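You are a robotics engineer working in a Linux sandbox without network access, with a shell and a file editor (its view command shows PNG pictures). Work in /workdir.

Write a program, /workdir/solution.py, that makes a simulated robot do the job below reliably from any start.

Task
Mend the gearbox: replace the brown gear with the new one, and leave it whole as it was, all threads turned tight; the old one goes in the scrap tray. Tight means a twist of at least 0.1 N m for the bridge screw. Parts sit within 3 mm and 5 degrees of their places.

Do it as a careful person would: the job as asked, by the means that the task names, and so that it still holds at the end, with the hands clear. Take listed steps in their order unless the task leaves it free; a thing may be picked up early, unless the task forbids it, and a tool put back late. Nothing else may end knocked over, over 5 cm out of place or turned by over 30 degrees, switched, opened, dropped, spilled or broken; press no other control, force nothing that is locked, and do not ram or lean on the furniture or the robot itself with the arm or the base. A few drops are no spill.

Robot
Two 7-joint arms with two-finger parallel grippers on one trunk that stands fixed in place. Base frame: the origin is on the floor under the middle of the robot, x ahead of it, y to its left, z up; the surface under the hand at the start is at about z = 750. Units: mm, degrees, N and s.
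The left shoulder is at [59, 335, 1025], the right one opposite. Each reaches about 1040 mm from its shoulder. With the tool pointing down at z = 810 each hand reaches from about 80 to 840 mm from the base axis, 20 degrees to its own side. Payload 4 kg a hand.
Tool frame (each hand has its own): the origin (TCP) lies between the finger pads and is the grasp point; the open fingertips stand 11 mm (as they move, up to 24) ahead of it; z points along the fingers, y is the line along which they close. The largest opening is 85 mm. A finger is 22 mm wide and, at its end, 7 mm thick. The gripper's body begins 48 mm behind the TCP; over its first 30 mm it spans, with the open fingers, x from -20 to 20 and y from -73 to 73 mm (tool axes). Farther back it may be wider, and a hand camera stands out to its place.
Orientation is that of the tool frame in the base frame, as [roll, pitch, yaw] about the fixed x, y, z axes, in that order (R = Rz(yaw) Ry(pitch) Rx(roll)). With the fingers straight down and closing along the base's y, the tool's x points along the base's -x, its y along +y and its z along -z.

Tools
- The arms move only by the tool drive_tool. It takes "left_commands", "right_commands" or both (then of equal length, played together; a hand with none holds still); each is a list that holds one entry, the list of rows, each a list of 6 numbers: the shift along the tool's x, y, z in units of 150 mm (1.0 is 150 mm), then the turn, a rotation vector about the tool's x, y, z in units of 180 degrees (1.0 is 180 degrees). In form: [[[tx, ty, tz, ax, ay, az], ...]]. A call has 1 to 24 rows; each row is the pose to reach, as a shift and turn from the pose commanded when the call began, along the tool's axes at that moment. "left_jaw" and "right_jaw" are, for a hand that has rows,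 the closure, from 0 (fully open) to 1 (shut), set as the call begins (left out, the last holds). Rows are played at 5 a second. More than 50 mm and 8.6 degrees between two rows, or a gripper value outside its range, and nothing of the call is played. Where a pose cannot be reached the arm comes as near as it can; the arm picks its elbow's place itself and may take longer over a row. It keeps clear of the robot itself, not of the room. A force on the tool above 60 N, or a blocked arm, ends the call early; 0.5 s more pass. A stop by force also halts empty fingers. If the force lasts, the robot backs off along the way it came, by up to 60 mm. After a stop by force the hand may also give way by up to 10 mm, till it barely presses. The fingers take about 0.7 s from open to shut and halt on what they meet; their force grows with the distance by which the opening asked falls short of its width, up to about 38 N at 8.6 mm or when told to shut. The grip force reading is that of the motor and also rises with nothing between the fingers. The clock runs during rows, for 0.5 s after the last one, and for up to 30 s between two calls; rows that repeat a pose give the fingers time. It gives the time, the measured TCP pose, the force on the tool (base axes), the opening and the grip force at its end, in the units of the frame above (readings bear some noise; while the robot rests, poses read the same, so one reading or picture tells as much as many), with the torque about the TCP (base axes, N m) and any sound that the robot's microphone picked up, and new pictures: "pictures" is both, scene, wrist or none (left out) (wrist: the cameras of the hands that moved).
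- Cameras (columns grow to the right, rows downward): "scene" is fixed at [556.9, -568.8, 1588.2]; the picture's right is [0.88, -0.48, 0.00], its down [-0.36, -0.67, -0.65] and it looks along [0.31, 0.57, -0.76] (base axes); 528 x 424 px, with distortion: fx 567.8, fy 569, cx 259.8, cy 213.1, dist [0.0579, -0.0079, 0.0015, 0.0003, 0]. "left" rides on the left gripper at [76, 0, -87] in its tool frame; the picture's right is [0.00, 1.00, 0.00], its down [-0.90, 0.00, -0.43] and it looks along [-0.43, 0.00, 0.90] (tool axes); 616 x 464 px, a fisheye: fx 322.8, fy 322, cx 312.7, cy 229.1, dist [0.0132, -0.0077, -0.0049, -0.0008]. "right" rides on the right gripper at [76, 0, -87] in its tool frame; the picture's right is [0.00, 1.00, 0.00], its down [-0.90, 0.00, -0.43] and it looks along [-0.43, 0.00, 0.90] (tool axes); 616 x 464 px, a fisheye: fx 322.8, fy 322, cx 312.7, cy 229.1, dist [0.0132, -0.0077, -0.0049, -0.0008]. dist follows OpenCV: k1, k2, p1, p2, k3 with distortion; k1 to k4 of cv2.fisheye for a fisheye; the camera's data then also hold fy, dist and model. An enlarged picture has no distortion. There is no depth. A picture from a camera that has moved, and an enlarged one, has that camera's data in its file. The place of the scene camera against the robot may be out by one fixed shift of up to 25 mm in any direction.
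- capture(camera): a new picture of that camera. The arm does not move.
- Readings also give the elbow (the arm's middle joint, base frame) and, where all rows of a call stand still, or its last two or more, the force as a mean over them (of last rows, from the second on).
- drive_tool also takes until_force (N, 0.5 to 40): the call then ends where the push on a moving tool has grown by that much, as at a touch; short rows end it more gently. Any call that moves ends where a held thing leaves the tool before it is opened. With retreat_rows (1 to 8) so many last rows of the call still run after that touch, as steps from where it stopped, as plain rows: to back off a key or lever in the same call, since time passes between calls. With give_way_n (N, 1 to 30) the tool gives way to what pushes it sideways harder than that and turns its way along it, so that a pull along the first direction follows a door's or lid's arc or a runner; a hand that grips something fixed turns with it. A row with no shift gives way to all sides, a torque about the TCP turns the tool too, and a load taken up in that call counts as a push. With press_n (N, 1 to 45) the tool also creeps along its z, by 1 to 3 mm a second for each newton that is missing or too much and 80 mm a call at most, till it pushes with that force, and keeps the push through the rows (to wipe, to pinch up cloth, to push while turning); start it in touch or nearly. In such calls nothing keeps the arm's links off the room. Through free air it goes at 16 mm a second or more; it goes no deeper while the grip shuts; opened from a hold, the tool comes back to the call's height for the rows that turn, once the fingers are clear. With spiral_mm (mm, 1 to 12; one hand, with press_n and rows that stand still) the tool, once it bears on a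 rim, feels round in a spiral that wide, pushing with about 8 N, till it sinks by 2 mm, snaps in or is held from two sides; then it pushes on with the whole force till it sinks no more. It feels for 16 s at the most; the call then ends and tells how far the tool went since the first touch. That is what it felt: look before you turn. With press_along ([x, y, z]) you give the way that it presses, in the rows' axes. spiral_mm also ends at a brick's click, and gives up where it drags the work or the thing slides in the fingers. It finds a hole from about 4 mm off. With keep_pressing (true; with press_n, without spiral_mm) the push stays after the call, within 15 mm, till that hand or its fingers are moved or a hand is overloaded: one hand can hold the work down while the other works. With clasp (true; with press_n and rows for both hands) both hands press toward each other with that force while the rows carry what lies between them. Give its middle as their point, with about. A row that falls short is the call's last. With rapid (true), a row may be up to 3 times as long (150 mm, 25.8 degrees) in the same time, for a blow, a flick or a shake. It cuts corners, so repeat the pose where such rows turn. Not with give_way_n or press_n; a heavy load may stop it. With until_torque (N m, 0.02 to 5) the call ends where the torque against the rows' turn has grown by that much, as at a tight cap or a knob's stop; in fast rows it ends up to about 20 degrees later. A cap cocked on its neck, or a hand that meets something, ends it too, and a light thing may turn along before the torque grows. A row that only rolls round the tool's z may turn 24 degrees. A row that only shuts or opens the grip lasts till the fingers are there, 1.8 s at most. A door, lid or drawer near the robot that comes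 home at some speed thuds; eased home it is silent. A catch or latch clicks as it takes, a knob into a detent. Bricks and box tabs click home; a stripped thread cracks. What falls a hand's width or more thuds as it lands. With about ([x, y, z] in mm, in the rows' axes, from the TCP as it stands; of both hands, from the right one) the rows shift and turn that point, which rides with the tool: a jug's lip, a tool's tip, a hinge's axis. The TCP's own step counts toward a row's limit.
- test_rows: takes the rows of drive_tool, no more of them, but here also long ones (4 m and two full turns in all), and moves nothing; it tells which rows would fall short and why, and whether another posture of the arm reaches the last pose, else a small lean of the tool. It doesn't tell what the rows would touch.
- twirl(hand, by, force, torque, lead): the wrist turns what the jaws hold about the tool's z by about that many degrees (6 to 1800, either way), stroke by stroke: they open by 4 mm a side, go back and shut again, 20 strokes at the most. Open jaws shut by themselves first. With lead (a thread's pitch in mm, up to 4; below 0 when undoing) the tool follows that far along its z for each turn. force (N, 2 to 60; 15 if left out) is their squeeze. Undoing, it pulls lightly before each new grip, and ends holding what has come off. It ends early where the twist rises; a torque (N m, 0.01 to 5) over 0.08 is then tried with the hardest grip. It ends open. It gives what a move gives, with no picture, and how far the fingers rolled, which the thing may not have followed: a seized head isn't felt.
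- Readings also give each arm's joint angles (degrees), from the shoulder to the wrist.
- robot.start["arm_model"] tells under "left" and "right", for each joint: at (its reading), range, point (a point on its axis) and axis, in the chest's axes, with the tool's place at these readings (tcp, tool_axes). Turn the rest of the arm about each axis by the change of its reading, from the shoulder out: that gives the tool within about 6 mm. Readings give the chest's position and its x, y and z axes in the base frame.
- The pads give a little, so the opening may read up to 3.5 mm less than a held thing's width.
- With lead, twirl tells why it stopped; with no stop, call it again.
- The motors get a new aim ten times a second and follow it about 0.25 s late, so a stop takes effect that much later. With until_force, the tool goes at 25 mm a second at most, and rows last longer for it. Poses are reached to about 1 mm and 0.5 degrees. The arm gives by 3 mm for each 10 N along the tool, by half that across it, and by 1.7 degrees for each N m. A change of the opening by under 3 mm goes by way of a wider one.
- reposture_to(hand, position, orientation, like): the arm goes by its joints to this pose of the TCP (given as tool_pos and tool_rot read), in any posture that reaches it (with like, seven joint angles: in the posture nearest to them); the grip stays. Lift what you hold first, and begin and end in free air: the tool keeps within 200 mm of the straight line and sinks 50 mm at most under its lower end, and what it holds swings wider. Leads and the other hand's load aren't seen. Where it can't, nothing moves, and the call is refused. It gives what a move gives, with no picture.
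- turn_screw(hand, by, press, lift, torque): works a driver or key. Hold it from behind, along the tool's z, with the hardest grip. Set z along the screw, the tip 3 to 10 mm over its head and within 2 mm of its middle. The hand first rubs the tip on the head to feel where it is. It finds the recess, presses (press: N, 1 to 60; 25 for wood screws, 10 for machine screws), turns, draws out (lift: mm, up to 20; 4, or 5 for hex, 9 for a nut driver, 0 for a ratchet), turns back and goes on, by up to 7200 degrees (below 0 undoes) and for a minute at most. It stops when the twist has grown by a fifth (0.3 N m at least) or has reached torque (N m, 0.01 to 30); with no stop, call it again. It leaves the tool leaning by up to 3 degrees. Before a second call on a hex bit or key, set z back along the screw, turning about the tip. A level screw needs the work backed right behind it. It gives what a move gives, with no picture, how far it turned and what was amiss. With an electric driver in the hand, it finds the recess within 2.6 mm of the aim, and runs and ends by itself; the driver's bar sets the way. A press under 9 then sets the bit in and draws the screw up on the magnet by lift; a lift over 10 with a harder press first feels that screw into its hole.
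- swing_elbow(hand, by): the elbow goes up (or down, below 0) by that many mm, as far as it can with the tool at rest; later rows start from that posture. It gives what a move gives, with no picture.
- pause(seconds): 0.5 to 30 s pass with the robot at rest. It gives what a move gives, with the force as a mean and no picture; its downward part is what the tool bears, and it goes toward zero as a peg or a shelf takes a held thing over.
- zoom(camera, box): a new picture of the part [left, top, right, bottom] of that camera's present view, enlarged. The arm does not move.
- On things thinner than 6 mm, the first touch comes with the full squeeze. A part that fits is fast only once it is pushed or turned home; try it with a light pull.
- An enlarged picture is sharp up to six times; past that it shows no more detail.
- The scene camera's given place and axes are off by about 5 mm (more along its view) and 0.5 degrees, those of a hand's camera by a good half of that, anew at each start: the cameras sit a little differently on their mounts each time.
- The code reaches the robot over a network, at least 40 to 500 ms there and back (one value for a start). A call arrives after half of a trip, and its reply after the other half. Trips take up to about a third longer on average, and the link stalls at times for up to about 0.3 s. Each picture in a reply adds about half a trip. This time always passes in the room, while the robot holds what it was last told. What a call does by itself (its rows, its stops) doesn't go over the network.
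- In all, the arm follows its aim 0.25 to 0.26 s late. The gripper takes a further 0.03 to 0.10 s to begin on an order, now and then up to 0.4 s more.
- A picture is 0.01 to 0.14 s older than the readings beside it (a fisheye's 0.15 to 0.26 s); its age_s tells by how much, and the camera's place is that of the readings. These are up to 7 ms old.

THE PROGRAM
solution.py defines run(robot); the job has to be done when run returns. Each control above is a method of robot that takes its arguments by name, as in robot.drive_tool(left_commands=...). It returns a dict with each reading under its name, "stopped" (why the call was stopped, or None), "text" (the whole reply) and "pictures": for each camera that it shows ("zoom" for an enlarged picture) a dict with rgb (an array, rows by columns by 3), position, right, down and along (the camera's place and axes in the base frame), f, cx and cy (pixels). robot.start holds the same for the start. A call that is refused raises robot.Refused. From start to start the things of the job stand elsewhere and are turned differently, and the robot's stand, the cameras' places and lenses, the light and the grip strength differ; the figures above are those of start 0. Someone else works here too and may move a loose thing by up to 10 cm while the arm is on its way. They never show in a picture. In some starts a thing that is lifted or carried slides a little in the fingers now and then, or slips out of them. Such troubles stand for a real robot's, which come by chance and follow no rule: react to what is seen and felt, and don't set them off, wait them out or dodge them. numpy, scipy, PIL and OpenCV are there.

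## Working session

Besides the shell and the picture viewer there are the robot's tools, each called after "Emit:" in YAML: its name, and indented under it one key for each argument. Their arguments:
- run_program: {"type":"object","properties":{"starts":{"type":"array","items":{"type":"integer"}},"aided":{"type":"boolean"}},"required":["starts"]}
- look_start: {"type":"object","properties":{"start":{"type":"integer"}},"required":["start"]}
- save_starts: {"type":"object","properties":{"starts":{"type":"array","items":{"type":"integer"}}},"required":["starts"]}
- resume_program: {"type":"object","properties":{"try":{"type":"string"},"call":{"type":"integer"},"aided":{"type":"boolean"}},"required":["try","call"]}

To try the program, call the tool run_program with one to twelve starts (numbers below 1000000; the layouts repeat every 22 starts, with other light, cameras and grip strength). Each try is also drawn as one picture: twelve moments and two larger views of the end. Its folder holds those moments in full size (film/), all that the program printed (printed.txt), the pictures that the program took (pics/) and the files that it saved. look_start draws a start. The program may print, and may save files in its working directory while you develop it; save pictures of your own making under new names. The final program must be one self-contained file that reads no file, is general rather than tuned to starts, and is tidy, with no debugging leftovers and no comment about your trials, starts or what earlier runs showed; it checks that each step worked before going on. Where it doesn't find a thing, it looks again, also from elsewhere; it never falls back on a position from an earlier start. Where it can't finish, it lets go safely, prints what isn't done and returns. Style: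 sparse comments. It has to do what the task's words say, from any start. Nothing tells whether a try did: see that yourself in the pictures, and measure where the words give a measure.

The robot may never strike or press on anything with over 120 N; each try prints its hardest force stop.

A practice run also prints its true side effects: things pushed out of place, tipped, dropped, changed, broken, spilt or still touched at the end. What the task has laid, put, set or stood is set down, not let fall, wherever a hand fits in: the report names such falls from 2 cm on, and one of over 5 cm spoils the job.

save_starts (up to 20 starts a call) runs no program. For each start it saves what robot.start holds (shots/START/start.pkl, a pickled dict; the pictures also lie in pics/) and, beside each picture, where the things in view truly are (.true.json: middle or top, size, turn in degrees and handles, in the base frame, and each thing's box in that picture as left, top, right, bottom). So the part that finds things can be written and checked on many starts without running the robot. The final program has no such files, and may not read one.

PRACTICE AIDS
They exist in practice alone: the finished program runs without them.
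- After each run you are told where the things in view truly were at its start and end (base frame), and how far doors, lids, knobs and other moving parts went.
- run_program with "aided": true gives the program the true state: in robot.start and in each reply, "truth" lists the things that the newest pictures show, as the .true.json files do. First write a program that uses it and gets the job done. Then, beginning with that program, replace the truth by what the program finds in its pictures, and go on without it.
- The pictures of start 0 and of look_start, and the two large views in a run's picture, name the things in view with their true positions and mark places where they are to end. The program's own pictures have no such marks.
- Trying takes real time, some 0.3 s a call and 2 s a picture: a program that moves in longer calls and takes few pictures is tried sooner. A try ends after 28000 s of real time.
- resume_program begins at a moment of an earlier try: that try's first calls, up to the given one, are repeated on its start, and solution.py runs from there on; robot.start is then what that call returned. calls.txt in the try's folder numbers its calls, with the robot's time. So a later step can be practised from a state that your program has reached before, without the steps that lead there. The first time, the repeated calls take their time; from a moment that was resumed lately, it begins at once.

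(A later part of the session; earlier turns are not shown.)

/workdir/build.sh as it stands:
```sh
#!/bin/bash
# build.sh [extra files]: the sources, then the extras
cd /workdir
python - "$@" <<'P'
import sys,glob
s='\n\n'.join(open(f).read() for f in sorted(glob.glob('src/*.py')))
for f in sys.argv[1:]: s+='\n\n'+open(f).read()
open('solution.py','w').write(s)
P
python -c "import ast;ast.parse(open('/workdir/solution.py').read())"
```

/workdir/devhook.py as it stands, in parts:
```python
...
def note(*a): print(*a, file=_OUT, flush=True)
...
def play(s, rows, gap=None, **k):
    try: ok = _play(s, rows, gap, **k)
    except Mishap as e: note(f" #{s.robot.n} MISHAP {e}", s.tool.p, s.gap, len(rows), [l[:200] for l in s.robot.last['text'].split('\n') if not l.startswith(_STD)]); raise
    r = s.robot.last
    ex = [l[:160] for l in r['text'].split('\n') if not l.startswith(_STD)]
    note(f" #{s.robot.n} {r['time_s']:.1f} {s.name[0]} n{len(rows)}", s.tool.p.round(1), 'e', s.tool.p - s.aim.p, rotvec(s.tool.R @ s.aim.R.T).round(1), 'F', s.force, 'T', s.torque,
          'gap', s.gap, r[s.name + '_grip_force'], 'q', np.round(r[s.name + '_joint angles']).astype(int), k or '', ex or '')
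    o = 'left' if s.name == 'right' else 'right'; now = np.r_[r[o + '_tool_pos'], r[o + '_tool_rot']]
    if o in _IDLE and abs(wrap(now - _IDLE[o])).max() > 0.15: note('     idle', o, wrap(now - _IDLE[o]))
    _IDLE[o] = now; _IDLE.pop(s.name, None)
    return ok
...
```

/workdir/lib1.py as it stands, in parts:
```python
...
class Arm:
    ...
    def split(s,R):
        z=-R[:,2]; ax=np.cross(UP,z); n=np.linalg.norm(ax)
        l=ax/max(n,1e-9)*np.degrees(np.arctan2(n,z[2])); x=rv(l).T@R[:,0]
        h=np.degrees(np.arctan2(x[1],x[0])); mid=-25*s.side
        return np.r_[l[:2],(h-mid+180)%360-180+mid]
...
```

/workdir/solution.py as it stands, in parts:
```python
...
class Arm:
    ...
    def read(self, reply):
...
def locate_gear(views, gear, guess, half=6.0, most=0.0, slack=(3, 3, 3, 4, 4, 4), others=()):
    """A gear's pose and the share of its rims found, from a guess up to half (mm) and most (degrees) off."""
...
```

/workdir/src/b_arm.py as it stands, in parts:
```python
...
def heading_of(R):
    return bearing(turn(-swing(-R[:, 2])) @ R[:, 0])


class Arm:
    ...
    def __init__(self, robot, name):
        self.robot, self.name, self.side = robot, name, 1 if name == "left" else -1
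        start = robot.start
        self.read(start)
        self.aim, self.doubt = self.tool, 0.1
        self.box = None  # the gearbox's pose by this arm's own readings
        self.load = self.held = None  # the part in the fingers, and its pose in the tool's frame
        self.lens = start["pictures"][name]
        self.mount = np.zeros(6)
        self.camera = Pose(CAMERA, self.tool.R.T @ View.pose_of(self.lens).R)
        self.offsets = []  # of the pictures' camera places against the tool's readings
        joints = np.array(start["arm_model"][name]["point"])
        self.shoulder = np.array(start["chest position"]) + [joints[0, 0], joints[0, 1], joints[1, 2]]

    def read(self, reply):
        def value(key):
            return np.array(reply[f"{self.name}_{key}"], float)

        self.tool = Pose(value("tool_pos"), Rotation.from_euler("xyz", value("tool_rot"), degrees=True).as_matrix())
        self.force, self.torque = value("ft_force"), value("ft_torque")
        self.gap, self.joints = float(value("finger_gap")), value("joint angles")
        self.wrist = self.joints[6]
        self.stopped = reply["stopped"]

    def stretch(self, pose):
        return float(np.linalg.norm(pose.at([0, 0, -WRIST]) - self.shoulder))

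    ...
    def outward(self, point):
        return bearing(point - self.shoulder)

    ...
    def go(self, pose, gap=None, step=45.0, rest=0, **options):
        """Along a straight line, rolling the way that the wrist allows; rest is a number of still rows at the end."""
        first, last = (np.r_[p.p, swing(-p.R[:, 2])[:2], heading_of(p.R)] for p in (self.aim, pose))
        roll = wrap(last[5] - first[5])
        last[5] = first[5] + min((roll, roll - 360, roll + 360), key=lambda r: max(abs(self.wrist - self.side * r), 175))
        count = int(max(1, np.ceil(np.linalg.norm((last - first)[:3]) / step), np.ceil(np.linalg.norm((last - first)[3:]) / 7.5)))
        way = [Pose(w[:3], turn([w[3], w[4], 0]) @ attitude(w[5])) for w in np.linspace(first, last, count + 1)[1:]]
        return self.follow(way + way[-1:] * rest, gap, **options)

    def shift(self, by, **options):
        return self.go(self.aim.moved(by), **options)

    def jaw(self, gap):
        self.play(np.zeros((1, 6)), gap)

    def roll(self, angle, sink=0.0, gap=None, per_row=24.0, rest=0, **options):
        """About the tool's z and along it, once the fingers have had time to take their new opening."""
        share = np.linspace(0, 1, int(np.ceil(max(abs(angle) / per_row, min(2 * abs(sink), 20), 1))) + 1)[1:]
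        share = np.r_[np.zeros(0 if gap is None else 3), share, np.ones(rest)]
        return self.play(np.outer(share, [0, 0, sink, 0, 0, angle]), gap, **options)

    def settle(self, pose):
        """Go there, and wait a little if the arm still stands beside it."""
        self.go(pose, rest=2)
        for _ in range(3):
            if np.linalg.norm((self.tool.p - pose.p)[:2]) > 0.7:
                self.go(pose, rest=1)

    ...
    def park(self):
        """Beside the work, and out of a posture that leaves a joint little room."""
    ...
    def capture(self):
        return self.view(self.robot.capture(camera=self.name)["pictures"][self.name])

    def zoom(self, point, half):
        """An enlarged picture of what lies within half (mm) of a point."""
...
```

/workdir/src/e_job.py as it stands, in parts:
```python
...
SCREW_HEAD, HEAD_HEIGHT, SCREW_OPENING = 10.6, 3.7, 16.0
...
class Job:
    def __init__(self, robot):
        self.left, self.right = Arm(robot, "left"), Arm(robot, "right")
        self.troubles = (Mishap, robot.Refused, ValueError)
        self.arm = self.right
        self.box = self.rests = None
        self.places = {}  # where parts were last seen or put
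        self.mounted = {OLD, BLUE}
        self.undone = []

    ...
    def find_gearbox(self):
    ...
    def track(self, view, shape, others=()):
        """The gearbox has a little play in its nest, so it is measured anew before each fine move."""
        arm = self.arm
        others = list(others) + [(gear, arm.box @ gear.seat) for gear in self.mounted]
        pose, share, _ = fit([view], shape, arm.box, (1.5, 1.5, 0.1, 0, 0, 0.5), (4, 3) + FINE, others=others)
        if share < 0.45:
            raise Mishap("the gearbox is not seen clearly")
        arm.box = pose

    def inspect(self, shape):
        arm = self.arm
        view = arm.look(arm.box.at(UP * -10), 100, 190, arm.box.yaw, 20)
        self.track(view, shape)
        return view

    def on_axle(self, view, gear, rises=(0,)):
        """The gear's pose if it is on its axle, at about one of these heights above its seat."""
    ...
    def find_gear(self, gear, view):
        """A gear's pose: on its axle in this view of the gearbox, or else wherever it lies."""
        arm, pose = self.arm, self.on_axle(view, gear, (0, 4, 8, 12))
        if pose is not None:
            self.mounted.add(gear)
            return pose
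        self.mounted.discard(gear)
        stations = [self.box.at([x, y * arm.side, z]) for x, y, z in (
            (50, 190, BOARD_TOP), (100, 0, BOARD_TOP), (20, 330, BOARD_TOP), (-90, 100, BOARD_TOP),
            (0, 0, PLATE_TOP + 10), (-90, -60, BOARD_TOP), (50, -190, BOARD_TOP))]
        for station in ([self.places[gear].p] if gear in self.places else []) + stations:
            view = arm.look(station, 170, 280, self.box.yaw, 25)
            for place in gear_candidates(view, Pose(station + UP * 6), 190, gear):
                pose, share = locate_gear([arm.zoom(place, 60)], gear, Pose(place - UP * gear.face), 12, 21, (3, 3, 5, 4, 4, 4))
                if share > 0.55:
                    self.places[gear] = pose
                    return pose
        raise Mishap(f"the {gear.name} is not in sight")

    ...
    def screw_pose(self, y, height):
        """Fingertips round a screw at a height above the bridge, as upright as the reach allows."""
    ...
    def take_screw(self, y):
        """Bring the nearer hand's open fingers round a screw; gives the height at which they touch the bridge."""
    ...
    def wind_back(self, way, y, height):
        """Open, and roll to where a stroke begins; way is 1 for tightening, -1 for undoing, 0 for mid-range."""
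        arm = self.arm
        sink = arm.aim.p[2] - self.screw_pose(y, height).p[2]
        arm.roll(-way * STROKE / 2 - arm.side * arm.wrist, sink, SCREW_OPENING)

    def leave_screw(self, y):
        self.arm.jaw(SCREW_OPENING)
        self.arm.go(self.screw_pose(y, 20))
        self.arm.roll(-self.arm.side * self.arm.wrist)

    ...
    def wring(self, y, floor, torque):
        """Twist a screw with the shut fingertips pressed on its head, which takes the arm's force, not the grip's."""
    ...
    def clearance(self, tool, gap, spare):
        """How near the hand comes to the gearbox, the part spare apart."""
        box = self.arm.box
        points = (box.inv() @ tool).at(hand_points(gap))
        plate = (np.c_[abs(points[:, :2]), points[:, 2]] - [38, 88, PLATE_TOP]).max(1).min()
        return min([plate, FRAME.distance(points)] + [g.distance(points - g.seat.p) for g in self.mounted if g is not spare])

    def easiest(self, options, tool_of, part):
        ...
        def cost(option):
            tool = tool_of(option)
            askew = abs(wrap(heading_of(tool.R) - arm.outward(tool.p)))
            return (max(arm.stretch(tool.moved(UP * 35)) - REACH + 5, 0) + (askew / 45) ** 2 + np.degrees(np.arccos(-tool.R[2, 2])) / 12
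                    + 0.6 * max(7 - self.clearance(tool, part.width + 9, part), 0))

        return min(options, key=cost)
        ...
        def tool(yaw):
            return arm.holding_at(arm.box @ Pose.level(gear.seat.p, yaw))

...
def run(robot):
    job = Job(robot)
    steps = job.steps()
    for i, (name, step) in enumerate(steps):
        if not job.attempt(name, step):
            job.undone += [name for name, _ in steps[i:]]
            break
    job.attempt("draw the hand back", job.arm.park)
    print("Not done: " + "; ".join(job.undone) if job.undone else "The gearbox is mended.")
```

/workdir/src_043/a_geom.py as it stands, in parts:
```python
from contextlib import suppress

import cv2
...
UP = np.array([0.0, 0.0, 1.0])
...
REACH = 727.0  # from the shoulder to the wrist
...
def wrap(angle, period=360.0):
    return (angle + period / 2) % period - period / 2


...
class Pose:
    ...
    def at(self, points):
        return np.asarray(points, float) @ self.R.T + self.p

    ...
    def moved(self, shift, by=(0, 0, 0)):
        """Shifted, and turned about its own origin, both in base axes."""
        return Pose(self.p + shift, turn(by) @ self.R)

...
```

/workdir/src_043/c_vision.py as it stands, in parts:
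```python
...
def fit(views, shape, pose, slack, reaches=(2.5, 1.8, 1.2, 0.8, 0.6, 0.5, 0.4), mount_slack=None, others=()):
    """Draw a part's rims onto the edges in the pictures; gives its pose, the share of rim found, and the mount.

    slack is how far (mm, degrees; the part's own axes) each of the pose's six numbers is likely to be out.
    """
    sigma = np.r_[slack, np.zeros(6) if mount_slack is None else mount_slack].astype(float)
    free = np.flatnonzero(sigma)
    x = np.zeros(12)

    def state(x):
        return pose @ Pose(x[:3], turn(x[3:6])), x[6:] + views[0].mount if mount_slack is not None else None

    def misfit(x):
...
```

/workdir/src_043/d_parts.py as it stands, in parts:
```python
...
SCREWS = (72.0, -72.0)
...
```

```bash
cd /workdir; grep -l "YAW" runs/*/log.txt | tr '\n' ' '; echo; cat x11.py | sed -n 12,32p; for f in $(grep -l "YAW" runs/*/log.txt | tail -3); do echo $f; grep YAW $f | cut -c1-110 | head -12; done
```

```text
runs/018_start4/log.txt runs/018_start9/log.txt runs/023_start20/log.txt runs/023_start4/log.txt runs/023_start9/log.txt runs/024_start13/log.txt runs/024_start20/log.txt runs/024_start4/log.txt runs/024_start9/log.txt runs/025_start20/log.txt runs/025_start4/log.txt runs/025_start9/log.txt runs/026_start20/log.txt runs/026_start7/log.txt runs/026_start8/log.txt runs/028_start20/log.txt runs/028_start4/log.txt runs/033_start7/log.txt runs/033_start73/log.txt runs/034_start51/log.txt 
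            arm.jaw(60)
            rep = r.capture(camera=arm.name); note('YAW', gain, gap, speed, tag, [(t['centre'][:2], t['yaw']) for t in rep.get('truth') or [] if 'bridge screw' in t['name'] and abs(t['centre'][1] - head[1]) < 20]); arm.jaw(gap)
        for torque in (0.2, 0.17, 0.14, 0.12):
            arm.go(arm.within_reach(Pose(head + UP * 45, attitude(out + 2.5 * speed + 8)))); pose = job.screw_pose(y, floor + HEAD_HEIGHT)
            arm.go(pose.moved(UP * 12), rest=1); arm.settle(pose.moved(UP * 3))
            arm.go(pose.moved(UP * -4), step=0.8, until_force=3)
            p0 = arm.tool.p; Fs = []
            arm.play(np.zeros((6, 6)), press_n=45, keep_pressing=True); Fs.append(arm.force)
            for k in range(3 * (gain > 0)):
                side = gain * (arm.tool.R.T @ arm.force) * [1, 1, 0]
                if np.linalg.norm(side) < 1: break
                arm.play(np.tile(np.r_[side, 0, 0, 0], (4, 1)), press_n=45, keep_pressing=True); Fs.append(arm.force)
            arm.roll(speed * 10, per_row=speed, until_torque=torque, press_n=45)
            m = re.search(r'row (\d+)', arm.stopped or '')
            res = f"{torque} {(arm.stopped or '-').split(': ')[-1][:14]} {m.group(1) if m else ''} F {np.round(Fs).astype(int).tolist()} end {arm.force.round()} Tz {arm.torque[2]} walk {(arm.tool.p - p0).round(1)[:2]}"
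            arm.go(arm.within_reach(arm.aim.moved(UP * 45)), step=15, rest=3)
            yaw(res)
        arm.shift(UP * 30)
    arm.park()
Job.steps = lambda job: [('exp', lambda: _exp(job))]
Job.recover = lambda job: 1 / 0
runs/033_start7/log.txt
YAW 0 0 0.12 -  k4 dz 0.0 F [-3.1 -3.3 31.5] cmd [ -2.7  -2.1 -33.6] end F [ 1.8 -3.5 30. ] Tz -0.02 walk [ 2.
YAW 0 0 0.15 -  k4 dz -0.2 F [-2.2 -3.6 30.9] cmd [ -3.5  -1.5 -32.5] end F [ 1.5 -6.2 32. ] Tz 0.02 walk [ 2.
YAW 0 0 0.18 -  k4 dz -0.1 F [-1.4 -0.4 30.7] cmd [ -2.7  -2.  -32.8] end F [-1.2 -3.7 39.3] Tz -0.01 walk [ 1
YAW 0 0 0.21 -  k4 dz -0.2 F [-5.3 -2.9 41. ] cmd [ -1.6  -1.1 -34.6] end F [-5.  -1.6 36.5] Tz 0.1 walk [ 2.1
YAW 0 0 0.25 -  k4 dz -0.1 F [-4.9 -0.2 36.7] cmd [ -1.8  -2.5 -34.6] end F [-1.  -2.8 37. ] Tz 0.02 walk [ 1.
YAW 0 0 0.12 the torque gre 3 k4 dz -0.4 F [-5.  -0.6 39.3] cmd [ -3.1  -1.2 -30.7] end F [-0.8 -0.7  2.5] Tz 
YAW 0 0 0.15 -  k4 dz -0.1 F [-6.3 -1.8 39.8] cmd [ -2.6  -1.1 -32.3] end F [-3.6 -1.9 38.8] Tz 0.11 walk [ 1.
YAW 0 0 0.18 -  k4 dz -0.1 F [-6.9 -1.8 40.3] cmd [ -3.5  -1.  -31.9] end F [ 0.4  0.2 39.1] Tz 0.04 walk [ 0.
YAW 0 0 0.21 -  k4 dz -0.3 F [-3.2 -0.9 40.9] cmd [ -3.4  -1.2 -30.9] end F [-2.6 -2.4 39.2] Tz 0.09 walk [ 1.
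YAW 0 0 0.25 -  k4 dz -0.2 F [-6.5 -1.2 40. ] cmd [ -4.2  -1.  -31.5] end F [-2.1 -0.9 39.2] Tz 0.06 walk [ 1.
runs/033_start73/log.txt
YAW 24 0 0.12 -  k4 dz -0.1 F [-6.9 -3.1 35.5] cmd [ -4.1  -2.5 -33.8] end F [-7.3 -3.3 35.6] Tz 0.02 walk [ 0
YAW 24 0 0.15 -  k4 dz -0.2 F [-7.7 -4.5 36.3] cmd [ -5.8  -2.3 -33.7] end F [-3.9 -1.9 32.6] Tz 0.04 walk [ 0
YAW 24 0 0.18 -  k4 dz -0.3 F [-3.9 -4.3 34.4] cmd [ -5.1  -0.9 -33.7] end F [-4.9 -1.4 33.9] Tz 0.05 walk [-0
YAW 24 0 0.21 -  k4 dz -0.1 F [-7.8 -3.  36.1] cmd [ -4.7  -2.  -33.4] end F [-4.3 -4.  33.6] Tz -0.02 walk [-
YAW 24 0 0.25 -  k4 dz -0.1 F [-7.6 -3.9 36. ] cmd [ -3.2  -1.6 -34.9] end F [-6.9 -5.  35. ] Tz -0.03 walk [ 
YAW 24 0 0.12 -  k4 dz 0.0 F [-8.1 -3.8 37.3] cmd [ -5.2  -2.3 -33.4] end F [-8.7 -2.  37.9] Tz 0.03 walk [-0.
YAW 24 0 0.15 -  k4 dz 0.0 F [-8.2 -3.5 38.8] cmd [ -3.3  -1.4 -33.4] end F [-7.2 -2.7 38. ] Tz 0.03 walk [ 1.
YAW 24 0 0.18 -  k4 dz 0.0 F [-7.6 -2.2 38.2] cmd [ -4.4  -1.5 -32.5] end F [-6.2 -1.1 36. ] Tz 0.04 walk [ 1.
YAW 24 0 0.21 -  k4 dz 0.0 F [-9.4 -4.4 39.4] cmd [ -4.2  -0.3 -32.6] end F [-7.1 -2.2 38.4] Tz 0.02 walk [ 0.
YAW 24 0 0.25 -  k4 dz 0.2 F [-6.6 -2.5 37.2] cmd [ -5.6  -0.8 -32.7] end F [-5.3 -2.1 36.3] Tz 0.05 walk [ 0.
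runs/034_start51/log.txt
YAW 0 0 4 0.2 -  F [[-13, -7, 39]] end [-11.  -8.  45.] Tz 0.04 walk [ 2.1 -0.4] [([697.0, 0.0], -97.0)]
YAW 0 0 4 0.17 -  F [[-16, -7, 39]] end [-9. -7. 44.] Tz 0.09 walk [ 3.4 -0.4] [([696.0, 0.0], -99.0)]
YAW 0 0 4 0.14 the torque gre 5 F [[-13, -7, 39]] end [-1. -1.  5.] Tz 0.01 walk [3.4 0.8] [([697.0, 0.0], -10
YAW 0 0 4 0.12 the torque gre 4 F [[-12, -7, 39]] end [-1.  1.  1.] Tz 0.0 walk [1.3 0.5] [([697.0, 0.0], -100
YAW 0 0 4 0.2 -  F [[-13, -5, 41]] end [-9. -4. 45.] Tz 0.09 walk [ 2.5 -0.7] [([697.0, -143.0], -102.0)]
YAW 0 0 4 0.17 -  F [[-16, -6, 43]] end [-10.  -5.  46.] Tz 0.12 walk [ 3.4 -0.3] [([697.0, -143.0], -104.0)]
YAW 0 0 4 0.14 the torque gre 10 F [[-16, -6, 40]] end [0. 0. 3.] Tz -0.01 walk [ 3.9 -0.3] [([697.0, -143.0],
YAW 0 0 4 0.12 the torque gre 6 F [[-16, -6, 42]] end [-2. -1.  3.] Tz -0.01 walk [ 2.7 -0.1] [([698.0, -143.0
```

```bash
cd /workdir; cat > x18.py <<'P'
def _exp(job):
    job.find_gearbox()
    for y in SCREWS:
        floor = job.take_screw(y); arm = job.arm; r = arm.robot
        head = arm.box.at([0, y, 0])
        def yaw():
            arm.jaw(SCREW_OPENING); arm.go(job.screw_pose(y, 25), step=10); arm.jaw(60)
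            rep = r.capture(camera=arm.name)
            out = [t['yaw'] for t in rep.get('truth') or [] if 'bridge screw' in t['name'] and abs(t['centre'][1] - head[1]) < 20]
            arm.jaw(SCREW_OPENING); arm.go(job.screw_pose(y, floor + 0.6), step=4, until_force=8)
            return out
        def mean(n=12):
            T = []
            for _ in range(n): arm.play(np.zeros((1, 6))); T.append(arm.torque @ -arm.tool.R[:, 2])
            return np.array(T)
        def twist(angle, gap=0, measure=True):
            job.wind_back(0, y, floor + 0.6); arm.play(np.zeros((3, 6)), gap); g = r.last[arm.name + '_grip_force']
            arm.roll(angle, per_row=3 if abs(angle) < 20 else 8); b = mean() if measure else np.zeros(1)
            arm.jaw(SCREW_OPENING); a = mean() if measure else np.zeros(1)
            note('YAW', arm.name, 'twist', angle, 'grip', g, 'T %.3f' % (b.mean() - a.mean()), 'first %.3f' % (b[:3].mean() - a.mean()), yaw())
        note('YAW', arm.name, 'start', yaw())
        twist(-50)
        for _ in range(10): twist(8)
        twist(40)
        twist(-70, measure=False)
        twist(100, SCREW_HEAD - 4.2); twist(60, SCREW_HEAD - 4.2)
        job.leave_screw(y)
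        for k in range(5):
            t = job.wring(y, floor, 0.3 if k < 3 else 0.12)
            arm.go(job.screw_pose(y, 25)); note('YAW', arm.name, 'wring', t, yaw()); job.leave_screw(y)
        arm.shift(UP * 30)
    arm.park()
Job.steps = lambda job: [('exp', lambda: _exp(job))]
Job.recover = lambda job: 1 / 0
P
./build.sh devhook.py x18.py
```

```text
(no output)
```

Emit:
run_program:
  starts: [132,139]
  aided: true

```text
start 132: the program ran to its end; ended at 1160 s after 1196 calls; force stops 0; side effects: none; picture: runs/047_start132/film.png
truly, at the start (base frame, mm): new gear middle [728.0, -194.0, 772.0], turned 78.0 degrees; blue output gear middle [646.0, -56.0, 832.0], turned 3.0 degrees; red bearing bridge middle [646.0, -22.0, 852.0], turned -90.0 degrees; bridge screw middle [646.0, 50.0, 844.0], turned -90.0 degrees; brown gear middle [646.0, -18.0, 827.0], turned 84.0 degrees; drive scrap top [640.0, 242.0, 762.0], turned -90.0 degrees; yellow cross screwdriver middle [572.0, -210.0, 773.0], turned -90.0 degrees; gearbox frame middle [646.0, -22.0, 803.0], turned -90.0 degrees; scrap tray middle [640.0, 242.0, 770.0], turned -90.0 degrees; repair board middle [620.0, -20.0, 759.0], turned -90.0 degrees
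truly, at the end (base frame, mm): new gear middle [730.0, -194.0, 771.0], turned 78.0 degrees; blue output gear middle [647.0, -55.0, 832.0], turned 3.0 degrees; red bearing bridge middle [647.0, -21.0, 852.0], turned -90.0 degrees; bridge screw middle [647.0, 51.0, 844.0], turned -107.0 degrees; bridge screw middle [647.0, -93.0, 844.0], turned -107.0 degrees; brown gear middle [647.0, -17.0, 827.0], turned 83.0 degrees; drive scrap top [641.0, 242.0, 762.0], turned -90.0 degrees; yellow cross screwdriver middle [573.0, -210.0, 773.0], turned -90.0 degrees; scrap tray middle [641.0, 242.0, 770.0], turned -90.0 degrees; thumb nut middle [800.0, 360.0, 764.0], turned -63.0 degrees; clamp plate middle [800.0, 360.0, 762.0], turned -63.0 degrees; short printed finger link middle [825.0, 505.0, 754.0], turned -114.0 degrees
truly, parts that move: parts scale tare button slides from 0 (shut) to 2 (open) mm: -0 at the start, -0 to -0 on the way, -0 at the end; tight bore of the green idler wheel slides from 0 (shut) to 5 (open) mm: 0 at the start, 0 to 0 on the way, 0 at the end
The gearbox is mended.

start 139: the program ran to its end; ended at 47 s after 27 calls; force stops 0; side effects: none; picture: runs/047_start139/film.png
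truly, at the start (base frame, mm): new gear middle [753.0, -301.0, 773.0], turned 21.0 degrees; blue output gear middle [696.0, -106.0, 832.0], turned 3.0 degrees; red bearing bridge middle [696.0, -72.0, 852.0], turned -90.0 degrees; bridge screw middle [696.0, 0.0, 844.0], turned -90.0 degrees; bridge screw middle [696.0, -144.0, 844.0], turned -90.0 degrees; brown gear middle [696.0, -68.0, 827.0], turned 84.0 degrees; drive scrap top [690.0, 192.0, 762.0], turned -90.0 degrees; yellow cross screwdriver middle [622.0, -260.0, 773.0], turned -90.0 degrees; gearbox frame middle [696.0, -72.0, 803.0], turned -90.0 degrees; repair board middle [670.0, -70.0, 759.0], turned -90.0 degrees; scrap tray middle [690.0, 192.0, 770.0], turned -90.0 degrees
truly, at the end (base frame, mm): new gear middle [753.0, -301.0, 773.0], turned 21.0 degrees; blue output gear middle [696.0, -106.0, 832.0], turned 3.0 degrees; red bearing bridge middle [696.0, -72.0, 852.0], turned -90.0 degrees; bridge screw middle [696.0, 0.0, 844.0], turned -96.0 degrees; bridge screw middle [696.0, -144.0, 844.0], turned -90.0 degrees; brown gear middle [696.0, -68.0, 827.0], turned 83.0 degrees; drive scrap top [690.0, 192.0, 762.0], turned -90.0 degrees; gearbox frame middle [696.0, -72.0, 803.0], turned -90.0 degrees; repair board middle [670.0, -70.0, 759.0], turned -90.0 degrees; scrap tray middle [690.0, 192.0, 770.0], turned -90.0 degrees; parts scale tare button middle [839.0, -165.0, 769.0], slid to -0.0 (shut 0.0, open 2.0); parts tray middle [875.0, 115.0, 760.0], turned -90.0 degrees; parts scale middle [925.0, -110.0, 759.0], turned -90.0 degrees; yellow cross screwdriver middle [622.0, -260.0, 773.0], turned -90.0 degrees; ball bearing middle [835.0, -250.0, 753.0], turned -90.0 degrees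; thumb nut middle [850.0, 310.0, 764.0], turned -63.0 degrees
truly, parts that move: parts scale tare button slides from 0 (shut) to 2 (open) mm: -0 at the start, -0 to -0 on the way, -0 at the end; tight bore of the green idler wheel slides from 0 (shut) to 5 (open) mm: 0 at the start, 0 to 0 on the way, 0 at the end
Could not exp: stopped in row 3 (right hand): the held thing left the tool; the commanded pose is now the measured one
ERR ZeroDivisionError('division by zero')
```

```bash
cd /workdir; grep -h YAW runs/047_start132/log.txt | cut -c5-90; echo; grep -h "YAW" runs/047_start139/log.txt | cut -c1-120;  tail -12 runs/047_start139/log.txt | sed -E 's/ +/ /g' | cut -c1-200 | head -3; grep -B8 MISHAP runs/047_start139/log.txt | sed -E 's/ +/ /g; s/ q \[[^]]*\]//' | cut -c1-200
```

```text
left start [-90.0]
left twist -50 grip 44.2 T -0.013 first -0.002 [-40.0]
left twist 8 grip 43.6 T 0.012 first 0.021 [-48.0]
left twist 8 grip 44.0 T 0.021 first 0.033 [-57.0]
left twist 8 grip 43.9 T -0.001 first -0.013 [-66.0]
left twist 8 grip 43.2 T 0.003 first -0.012 [-74.0]
left twist 8 grip 44.0 T 0.002 first -0.004 [-81.0]
left twist 8 grip 44.0 T 0.008 first 0.007 [-89.0]
left twist 8 grip 44.0 T 0.033 first 0.027 [-98.0]
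left twist 8 grip 43.4 T 0.019 first 0.035 [-105.0]
left twist 8 grip 44.5 T 0.032 first 0.064 [-106.0]
left twist 8 grip 44.0 T 0.042 first 0.044 [-106.0]
left twist 40 grip 43.3 T -0.049 first -0.044 [-109.0]
left twist -70 grip 44.1 T 0.000 first 0.000 [-38.0]
left twist 100 grip 26.6 T -0.027 first -0.015 [-98.0]
left twist 60 grip 15.6 T 0.006 first -0.003 [-99.0]
left wring False [-103.0]
left wring False [-106.0]
left wring False [-107.0]
left wring True [-107.0]
left wring True [-107.0]
right start [-90.0]
right twist -50 grip 43.6 T -0.007 first -0.016 [-40.0]
right twist 8 grip 44.0 T -0.013 first -0.014 [-47.0]
right twist 8 grip 43.7 T -0.002 first 0.002 [-54.0]
right twist 8 grip 44.0 T 0.008 first 0.010 [-62.0]
right twist 8 grip 43.6 T 0.006 first 0.024 [-70.0]
right twist 8 grip 43.7 T 0.009 first 0.001 [-77.0]
right twist 8 grip 43.6 T 0.014 first 0.007 [-85.0]
right twist 8 grip 43.5 T 0.020 first 0.032 [-93.0]
right twist 8 grip 43.8 T 0.001 first -0.001 [-98.0]
right twist 8 grip 43.6 T 0.012 first 0.014 [-98.0]
right twist 8 grip 44.0 T 0.003 first 0.002 [-98.0]
right twist 40 grip 43.7 T -0.002 first 0.008 [-107.0]
right twist -70 grip 43.3 T 0.000 first 0.000 [-37.0]
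right twist 100 grip 16.3 T -0.002 first 0.010 [-102.0]
right twist 60 grip 23.9 T 0.041 first 0.060 [-103.0]
right wring False [-104.0]
right wring False [-105.0]
right wring False [-107.0]
right wring True [-107.0]
right wring True [-107.0]

YAW right start [-90.0]
 ~~~~~~~~~~~^^^^^^^^^^^^
 File "solution.py", line 1154, in attempt
 self.attempt("get clear", self.recover)
 #19 37.3 r n1 [695.5 -0.3 874.8] e [ 0.24 0.2 -0.1 ] [-0.1 0.1 -0. ] F [-0.2 -0.5 -0.2] T [0.03 0.02 0.04] gap 15.8 0.1 
 #20 38.6 r n3 [694.7 -0.5 898.5] e [-0.1 0.1 0.22] [-0. 0.2 -0. ] F [ 0.5 0.3 -0.3] T [-0.01 0.01 0.01] gap 15.8 0.2 
 #21 39.8 r n1 [694.7 -0.5 898.6] e [-0.1 0.1 0.32] [-0. -0.1 0.1] F [ 0. -0.5 0.3] T [ 0.02 -0.02 -0.02] gap 59.6 0.0 
 #23 41.1 r n1 [694.7 -0.5 898.7] e [-0.1 0.1 0.42] [-0. -0.1 0.1] F [-0.4 -0.2 -0.2] T [ 0.01 0.02 -0.01] gap 16.0 0.1 
 #24 43.0 r n7 [695.9 -1.1 874.7] e [ 0.39 -0.36 0.43] [ 0. -0.3 0.1] F [ 0.1 -0.2 -0.9] T [0.01 0.03 0.02] gap 16.0 0.0 {'until_force': 8} 
YAW right start [-90.0]
 #25 44.4 r n4 [694.7 -0.6 873.5] e [-0.82 0.13 -0.5 ] [ 0. 0.2 -0. ] F [-0.4 -0.4 0.3] T [-0.01 -0.01 0. ] gap 16.0 0.2 
 #26 45.8 r n3 [695.5 0.4 876.8] e [-0.02 1.13 2.8 ] [ 0.1 0. -0. ] F [-0.1 0.3 4.7] T [ 0.06 0.12 -0.01] gap 0.0 30.1 
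 #27 MISHAP stopped in row 3 (right hand): the held thing left the tool; the commanded pose is now the measured one [695.5 -0.1 876.8] 0.0 7 ['stopped in row 3 (right hand): the held thing left the to
```

```bash
cd /workdir; ./build.sh; python -m pyflakes solution.py 2>&1 | head; python - <<'P'
import ast,re,collections
src=open('/workdir/solution.py').read(); t=ast.parse(src)
names=collections.Counter(n.id for n in ast.walk(t) if isinstance(n,ast.Name) and isinstance(n.ctx,ast.Load))
attrs=collections.Counter(n.attr for n in ast.walk(t) if isinstance(n,ast.Attribute) and isinstance(n.ctx,ast.Load))
for n in ast.walk(t):
    if isinstance(n,(ast.FunctionDef,ast.ClassDef)) and not n.name.startswith('__') and not names[n.name] and not attrs[n.name]: print('unused def',n.name)
    if isinstance(n,ast.Name) and isinstance(n.ctx,ast.Store) and not names[n.id]: print('unused name',n.id,n.lineno)
    if isinstance(n,ast.Attribute) and isinstance(n.ctx,ast.Store) and not attrs[n.attr]: print('unused attr',n.attr,n.lineno)
    if isinstance(n,ast.FunctionDef):
        used={m.id for m in ast.walk(n) if isinstance(m,ast.Name)}
        for a in n.args.args:
            if a.arg not in used and a.arg!='self': print('unused arg',n.name,a.arg)
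print(max(len(l) for l in src.split('\n')), sum(len(l)>125 for l in src.split('\n')), len(src.split('\n')))
for i,l in enumerate(src.split('\n')):
    if len(l)>125: print(i+1,len(l),l.strip()[:70])
P
grep -n "\.roll(" solution.py | cut -c1-140; grep -n "fit(" solution.py | cut -c1-150
```

```text
python3.13: No module named pyflakes
unused def run
unused name _ 191
unused name _ 477
unused name _ 633
unused name _ 1036
unused name _ 1111
unused name _ 1147
unused attr torque 108
unused name _ 714
unused name _ 896
unused name _ 1064
unused name _ 769
unused name _ 588
unused name _ 761
unused name _ 418
unused name _ 1163
unused name _ 898
141 4 1167
172 130 count = int(max(1, np.ceil(np.linalg.norm((last - first)[:3]) / step),
748 128 pose, share = locate_gear([arm.zoom(place, 60)], gear, Pose(place - UP
918 136 return (max(arm.stretch(tool.moved(UP * 35)) - REACH + 5, 0) + (askew 
970 141 if not arm.go(tool.moved(UP * (above - 7 if above > 10 else -2)), step
347:    length = np.linalg.norm(np.roll(corners, -1, 0) - corners, axis=1)
365:        side = (np.roll(corners, -1, 0) - corners)[i]
827:        arm.roll(-way * STROKE / 2 - arm.side * arm.wrist, sink, SCREW_OPENING)
832:        self.arm.roll(-self.arm.side * self.arm.wrist)
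842:            arm.roll(-STROKE, -0.3 * min(stroke, 3), 0, until_torque=1)
855:        self.arm.roll(angle, per_row=6, until_torque=torque, **options)
866:            arm.roll(STROKE, 0.9 if stroke < 5 else 0.3, 0, until_torque=0.3)
453:def fit(views, shape, pose, slack, reaches=(2.5, 1.8, 1.2, 0.8, 0.6, 0.5, 0.4), mount_slack=None, others=()):
465:    def misfit(x):
474:        r = misfit(x)
475:        J = np.stack([(misfit(x + 0.02 * np.eye(12)[i]) - r) / 0.02 for i in free], 1)
482:    share = float((weight * np.exp(-(misfit(x) / 0.35) ** 2)).mean())
589:    fits = [fit(views, gear.plain, ring @ face.inv(), slack, (2.0, 1.4, 1.0, 0.6), others=others)[:2]
595:    return fit(views, gear, pose, slack, (0.8, 0.6, 0.5, 0.4), others=others)[:2]
704:        pose = fit(views, BRIDGE, self.box, (15, 15, 3, 0, 0, 5), (14, 11, 8, 6, 4, 3))[0]
705:        pose, share, mount = fit(views, GEARBOX, pose, (10, 10, 10, 0, 0, 5), COARSE, (2, 2, 4, 0.15, 0.15, 0.03))
714:        pose, share, _ = fit([view], shape, arm.box, (1.5, 1.5, 0.1, 0, 0, 0.5), (4, 3) + FINE, others=others)
761:                pose, share, _ = fit(arm.look_round(pose.p, 230), BRIDGE, pose, (8, 8, 8, 5, 0.2, 5), (11, 8) + COARSE)
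769:            seen, share, _ = fit([self.arm.zoom(pose.at([0, -15, 0]), 90)], BRIDGE, pose, (3, 3, 0.3, 0, 0, 2), COARSE)
1064:        pose, share, _ = fit([view], BRIDGE, view.tool @ self.arm.held, (3, 3, 2, 2, 0.05, 1), COARSE)
```

```bash
cd /workdir; python - <<'P'
def edit(p, pairs):
    s=open(p).read()
    for a,b in pairs:
        assert s.count(a)>=1,(p,a); s=s.replace(a,b)
    open(p,'w').write(s)
edit('src/a_geom.py',[("from contextlib import suppress\n",'''"""Mends the gearbox: the bridge comes off with its screws, the gears are exchanged, and all goes back.

Parts are found by fitting their edges to the hand cameras' pictures. The screws are turned with the fingers,
and their twist is read from the wrist. Units are mm, degrees, N and N m.
"""
from contextlib import suppress
''')])
edit('src/b_arm.py',[
("""        self.force, self.torque = value("ft_force"), value("ft_torque")
        self.gap, self.joints = float(value("finger_gap")), value("joint angles")
""","""        self.force, self.gap, self.joints = value("ft_force"), float(value("finger_gap")), value("joint angles")
"""),
("per_row=24.0, rest=0, **options","per_row=24.0, **options"),
("np.r_[np.zeros(0 if gap is None else 3), share, np.ones(rest)]","np.r_[np.zeros(0 if gap is None else 3), share]"),
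("""        count = int(max(1, np.ceil(np.linalg.norm((last - first)[:3]) / step), np.ceil(np.linalg.norm((last - first)[3:]) / 7.5)))
""","""        length, angle = np.linalg.norm((last - first).reshape(2, 3), axis=1)
        count = int(np.ceil(max(1, length / step, angle / 7.5)))
"""),
("""        self.aim, self.doubt = self.tool, 0.1
""","""        self.aim, self.doubt = self.tool, 0.1  # doubt is the aim's variance
"""),
])
edit('src/c_vision.py',[
("def fit(views, shape, pose, slack, reaches=(2.5, 1.8, 1.2, 0.8, 0.6, 0.5, 0.4), mount_slack=None, others=()):","def fit(views, shape, pose, slack, reaches, mount_slack=None, others=()):"),
("""    slack is how far (mm, degrees; the part's own axes) each of the pose's six numbers is likely to be out.
""","""    slack is how far (mm, degrees; the part's own axes) each of the pose's six numbers is likely to be out,
    reaches how far from the rims the edges are sought, round by round.
"""),
])
edit('src/e_job.py',[
("self.undone","self.not_done"),("job.undone","job.not_done"),
("""                pose, share = locate_gear([arm.zoom(place, 60)], gear, Pose(place - UP * gear.face), 12, 21, (3, 3, 5, 4, 4, 4))
""","""                guess = Pose(place - UP * gear.face)
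                pose, share = locate_gear([arm.zoom(place, 60)], gear, guess, 12, 21, (3, 3, 5, 4, 4, 4))
"""),
("""            askew = abs(wrap(heading_of(tool.R) - arm.outward(tool.p)))
            return (max(arm.stretch(tool.moved(UP * 35)) - REACH + 5, 0) + (askew / 45) ** 2 + np.degrees(np.arccos(-tool.R[2, 2])) / 12
                    + 0.6 * max(7 - self.clearance(tool, part.width + 9, part), 0))
""","""            too_far = max(arm.stretch(tool.moved(UP * 35)) - REACH + 5, 0)
            too_near = max(7 - self.clearance(tool, part.width + 9, part), 0)
            askew, lean = wrap(heading_of(tool.R) - arm.outward(tool.p)), np.degrees(np.arccos(-tool.R[2, 2]))
            return too_far + 0.6 * too_near + (askew / 45) ** 2 + lean / 12
"""),
("""        arm = self.arm
        arm.settle(tool.moved(UP * (above + 3)))
        if not arm.go(tool.moved(UP * (above - 7 if above > 10 else -2)), step=1.0, until_force=7) and arm.tool.p[2] - tool.p[2] > above - 3:
            return False
        for twist in (tool,) + tuple(twists):
            left = arm.tool.p[2] - tool.p[2]
            if twist is not tool:
                arm.go(twist.moved(UP * (left + 1)))
            if above > 10:
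                arm.go(twist.moved(UP * -3), step=1.4, until_force=7)
            if arm.tool.p[2] - tool.p[2] < 2:
                return True
        return False
""","""        arm, long_way = self.arm, above > 10

        def rise():
            return arm.tool.p[2] - tool.p[2]

        arm.settle(tool.moved(UP * (above + 3)))
        if not arm.go(tool.moved(UP * (above - 7 if long_way else -2)), step=1.0, until_force=7) and rise() > above - 3:
            return False
        if long_way:
            arm.go(tool.moved(UP * -3), step=1.4, until_force=7)
        for twist in twists:
            if rise() >= 2:  # tooth on tooth
                arm.go(twist.moved(UP * (rise() + 1)))
                arm.go(twist.moved(UP * -3), step=1.4, until_force=7)
        return rise() < 2
"""),
])
s=open('devhook.py').read().replace("'T', s.torque,","'T', np.array(r[s.name + '_ft_torque']),"); open('devhook.py','w').write(s)
P
./build.sh; awk 'length>125' solution.py | wc -l; grep -n "#" solution.py | cut -c1-150; grep -n -i "trial\|start [0-9]\|earlier\|debug\|open(" solution.py; python -c "import solution; print(solution.run)"
```

```text
0
13:WRIST = 309.5  # from the TCP back to the wrist
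14:REACH = 727.0  # from the shoulder to the wrist
15:CAMERA = np.array([76.4, 0.0, -86.7])  # a hand camera's nominal place in the tool frame
16:POSTURE = [-13, 18, 0, 95, 0, 60, 0]  # joint angles well away from their ends
18:CLEAR = 910.0  # TCP height at which a hand passes over the work
98:        self.aim, self.doubt = self.tool, 0.1  # doubt is the aim's variance
99:        self.box = None  # the gearbox's pose by this arm's own readings
100:        self.load = self.held = None  # the part in the fingers, and its pose in the tool's frame
104:        self.offsets = []  # of the pictures' camera places against the tool's readings
140:        scatter = 0.5 + (np.diff(path[:, :3], axis=0) ** 2).sum(1).max() / 400  # fast rows end less exactly
492:# The gearbox's own frame: origin in the middle of the bridge's top, y along the bridge towards the motor.
653:STROKE, THREAD_STROKES = 312.0, 7  # a roll of the wrist, and how many of them a screw's thread takes
655:TIGHT = 0.1  # N m
666:        self.places = {}  # where parts were last seen or put
684:    # Seeing
797:    # Screws
909:    # Carrying
987:            if rise() >= 2:  # tooth on tooth
992:    # Gears
1066:    # The bridge
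1096:            free = seen is not None and seen.tilt < 2.5  # a screw that still holds tips the bridge in the fingers
1142:    # Mishaps
<function run at 0x7f2fd5df5c60>
```

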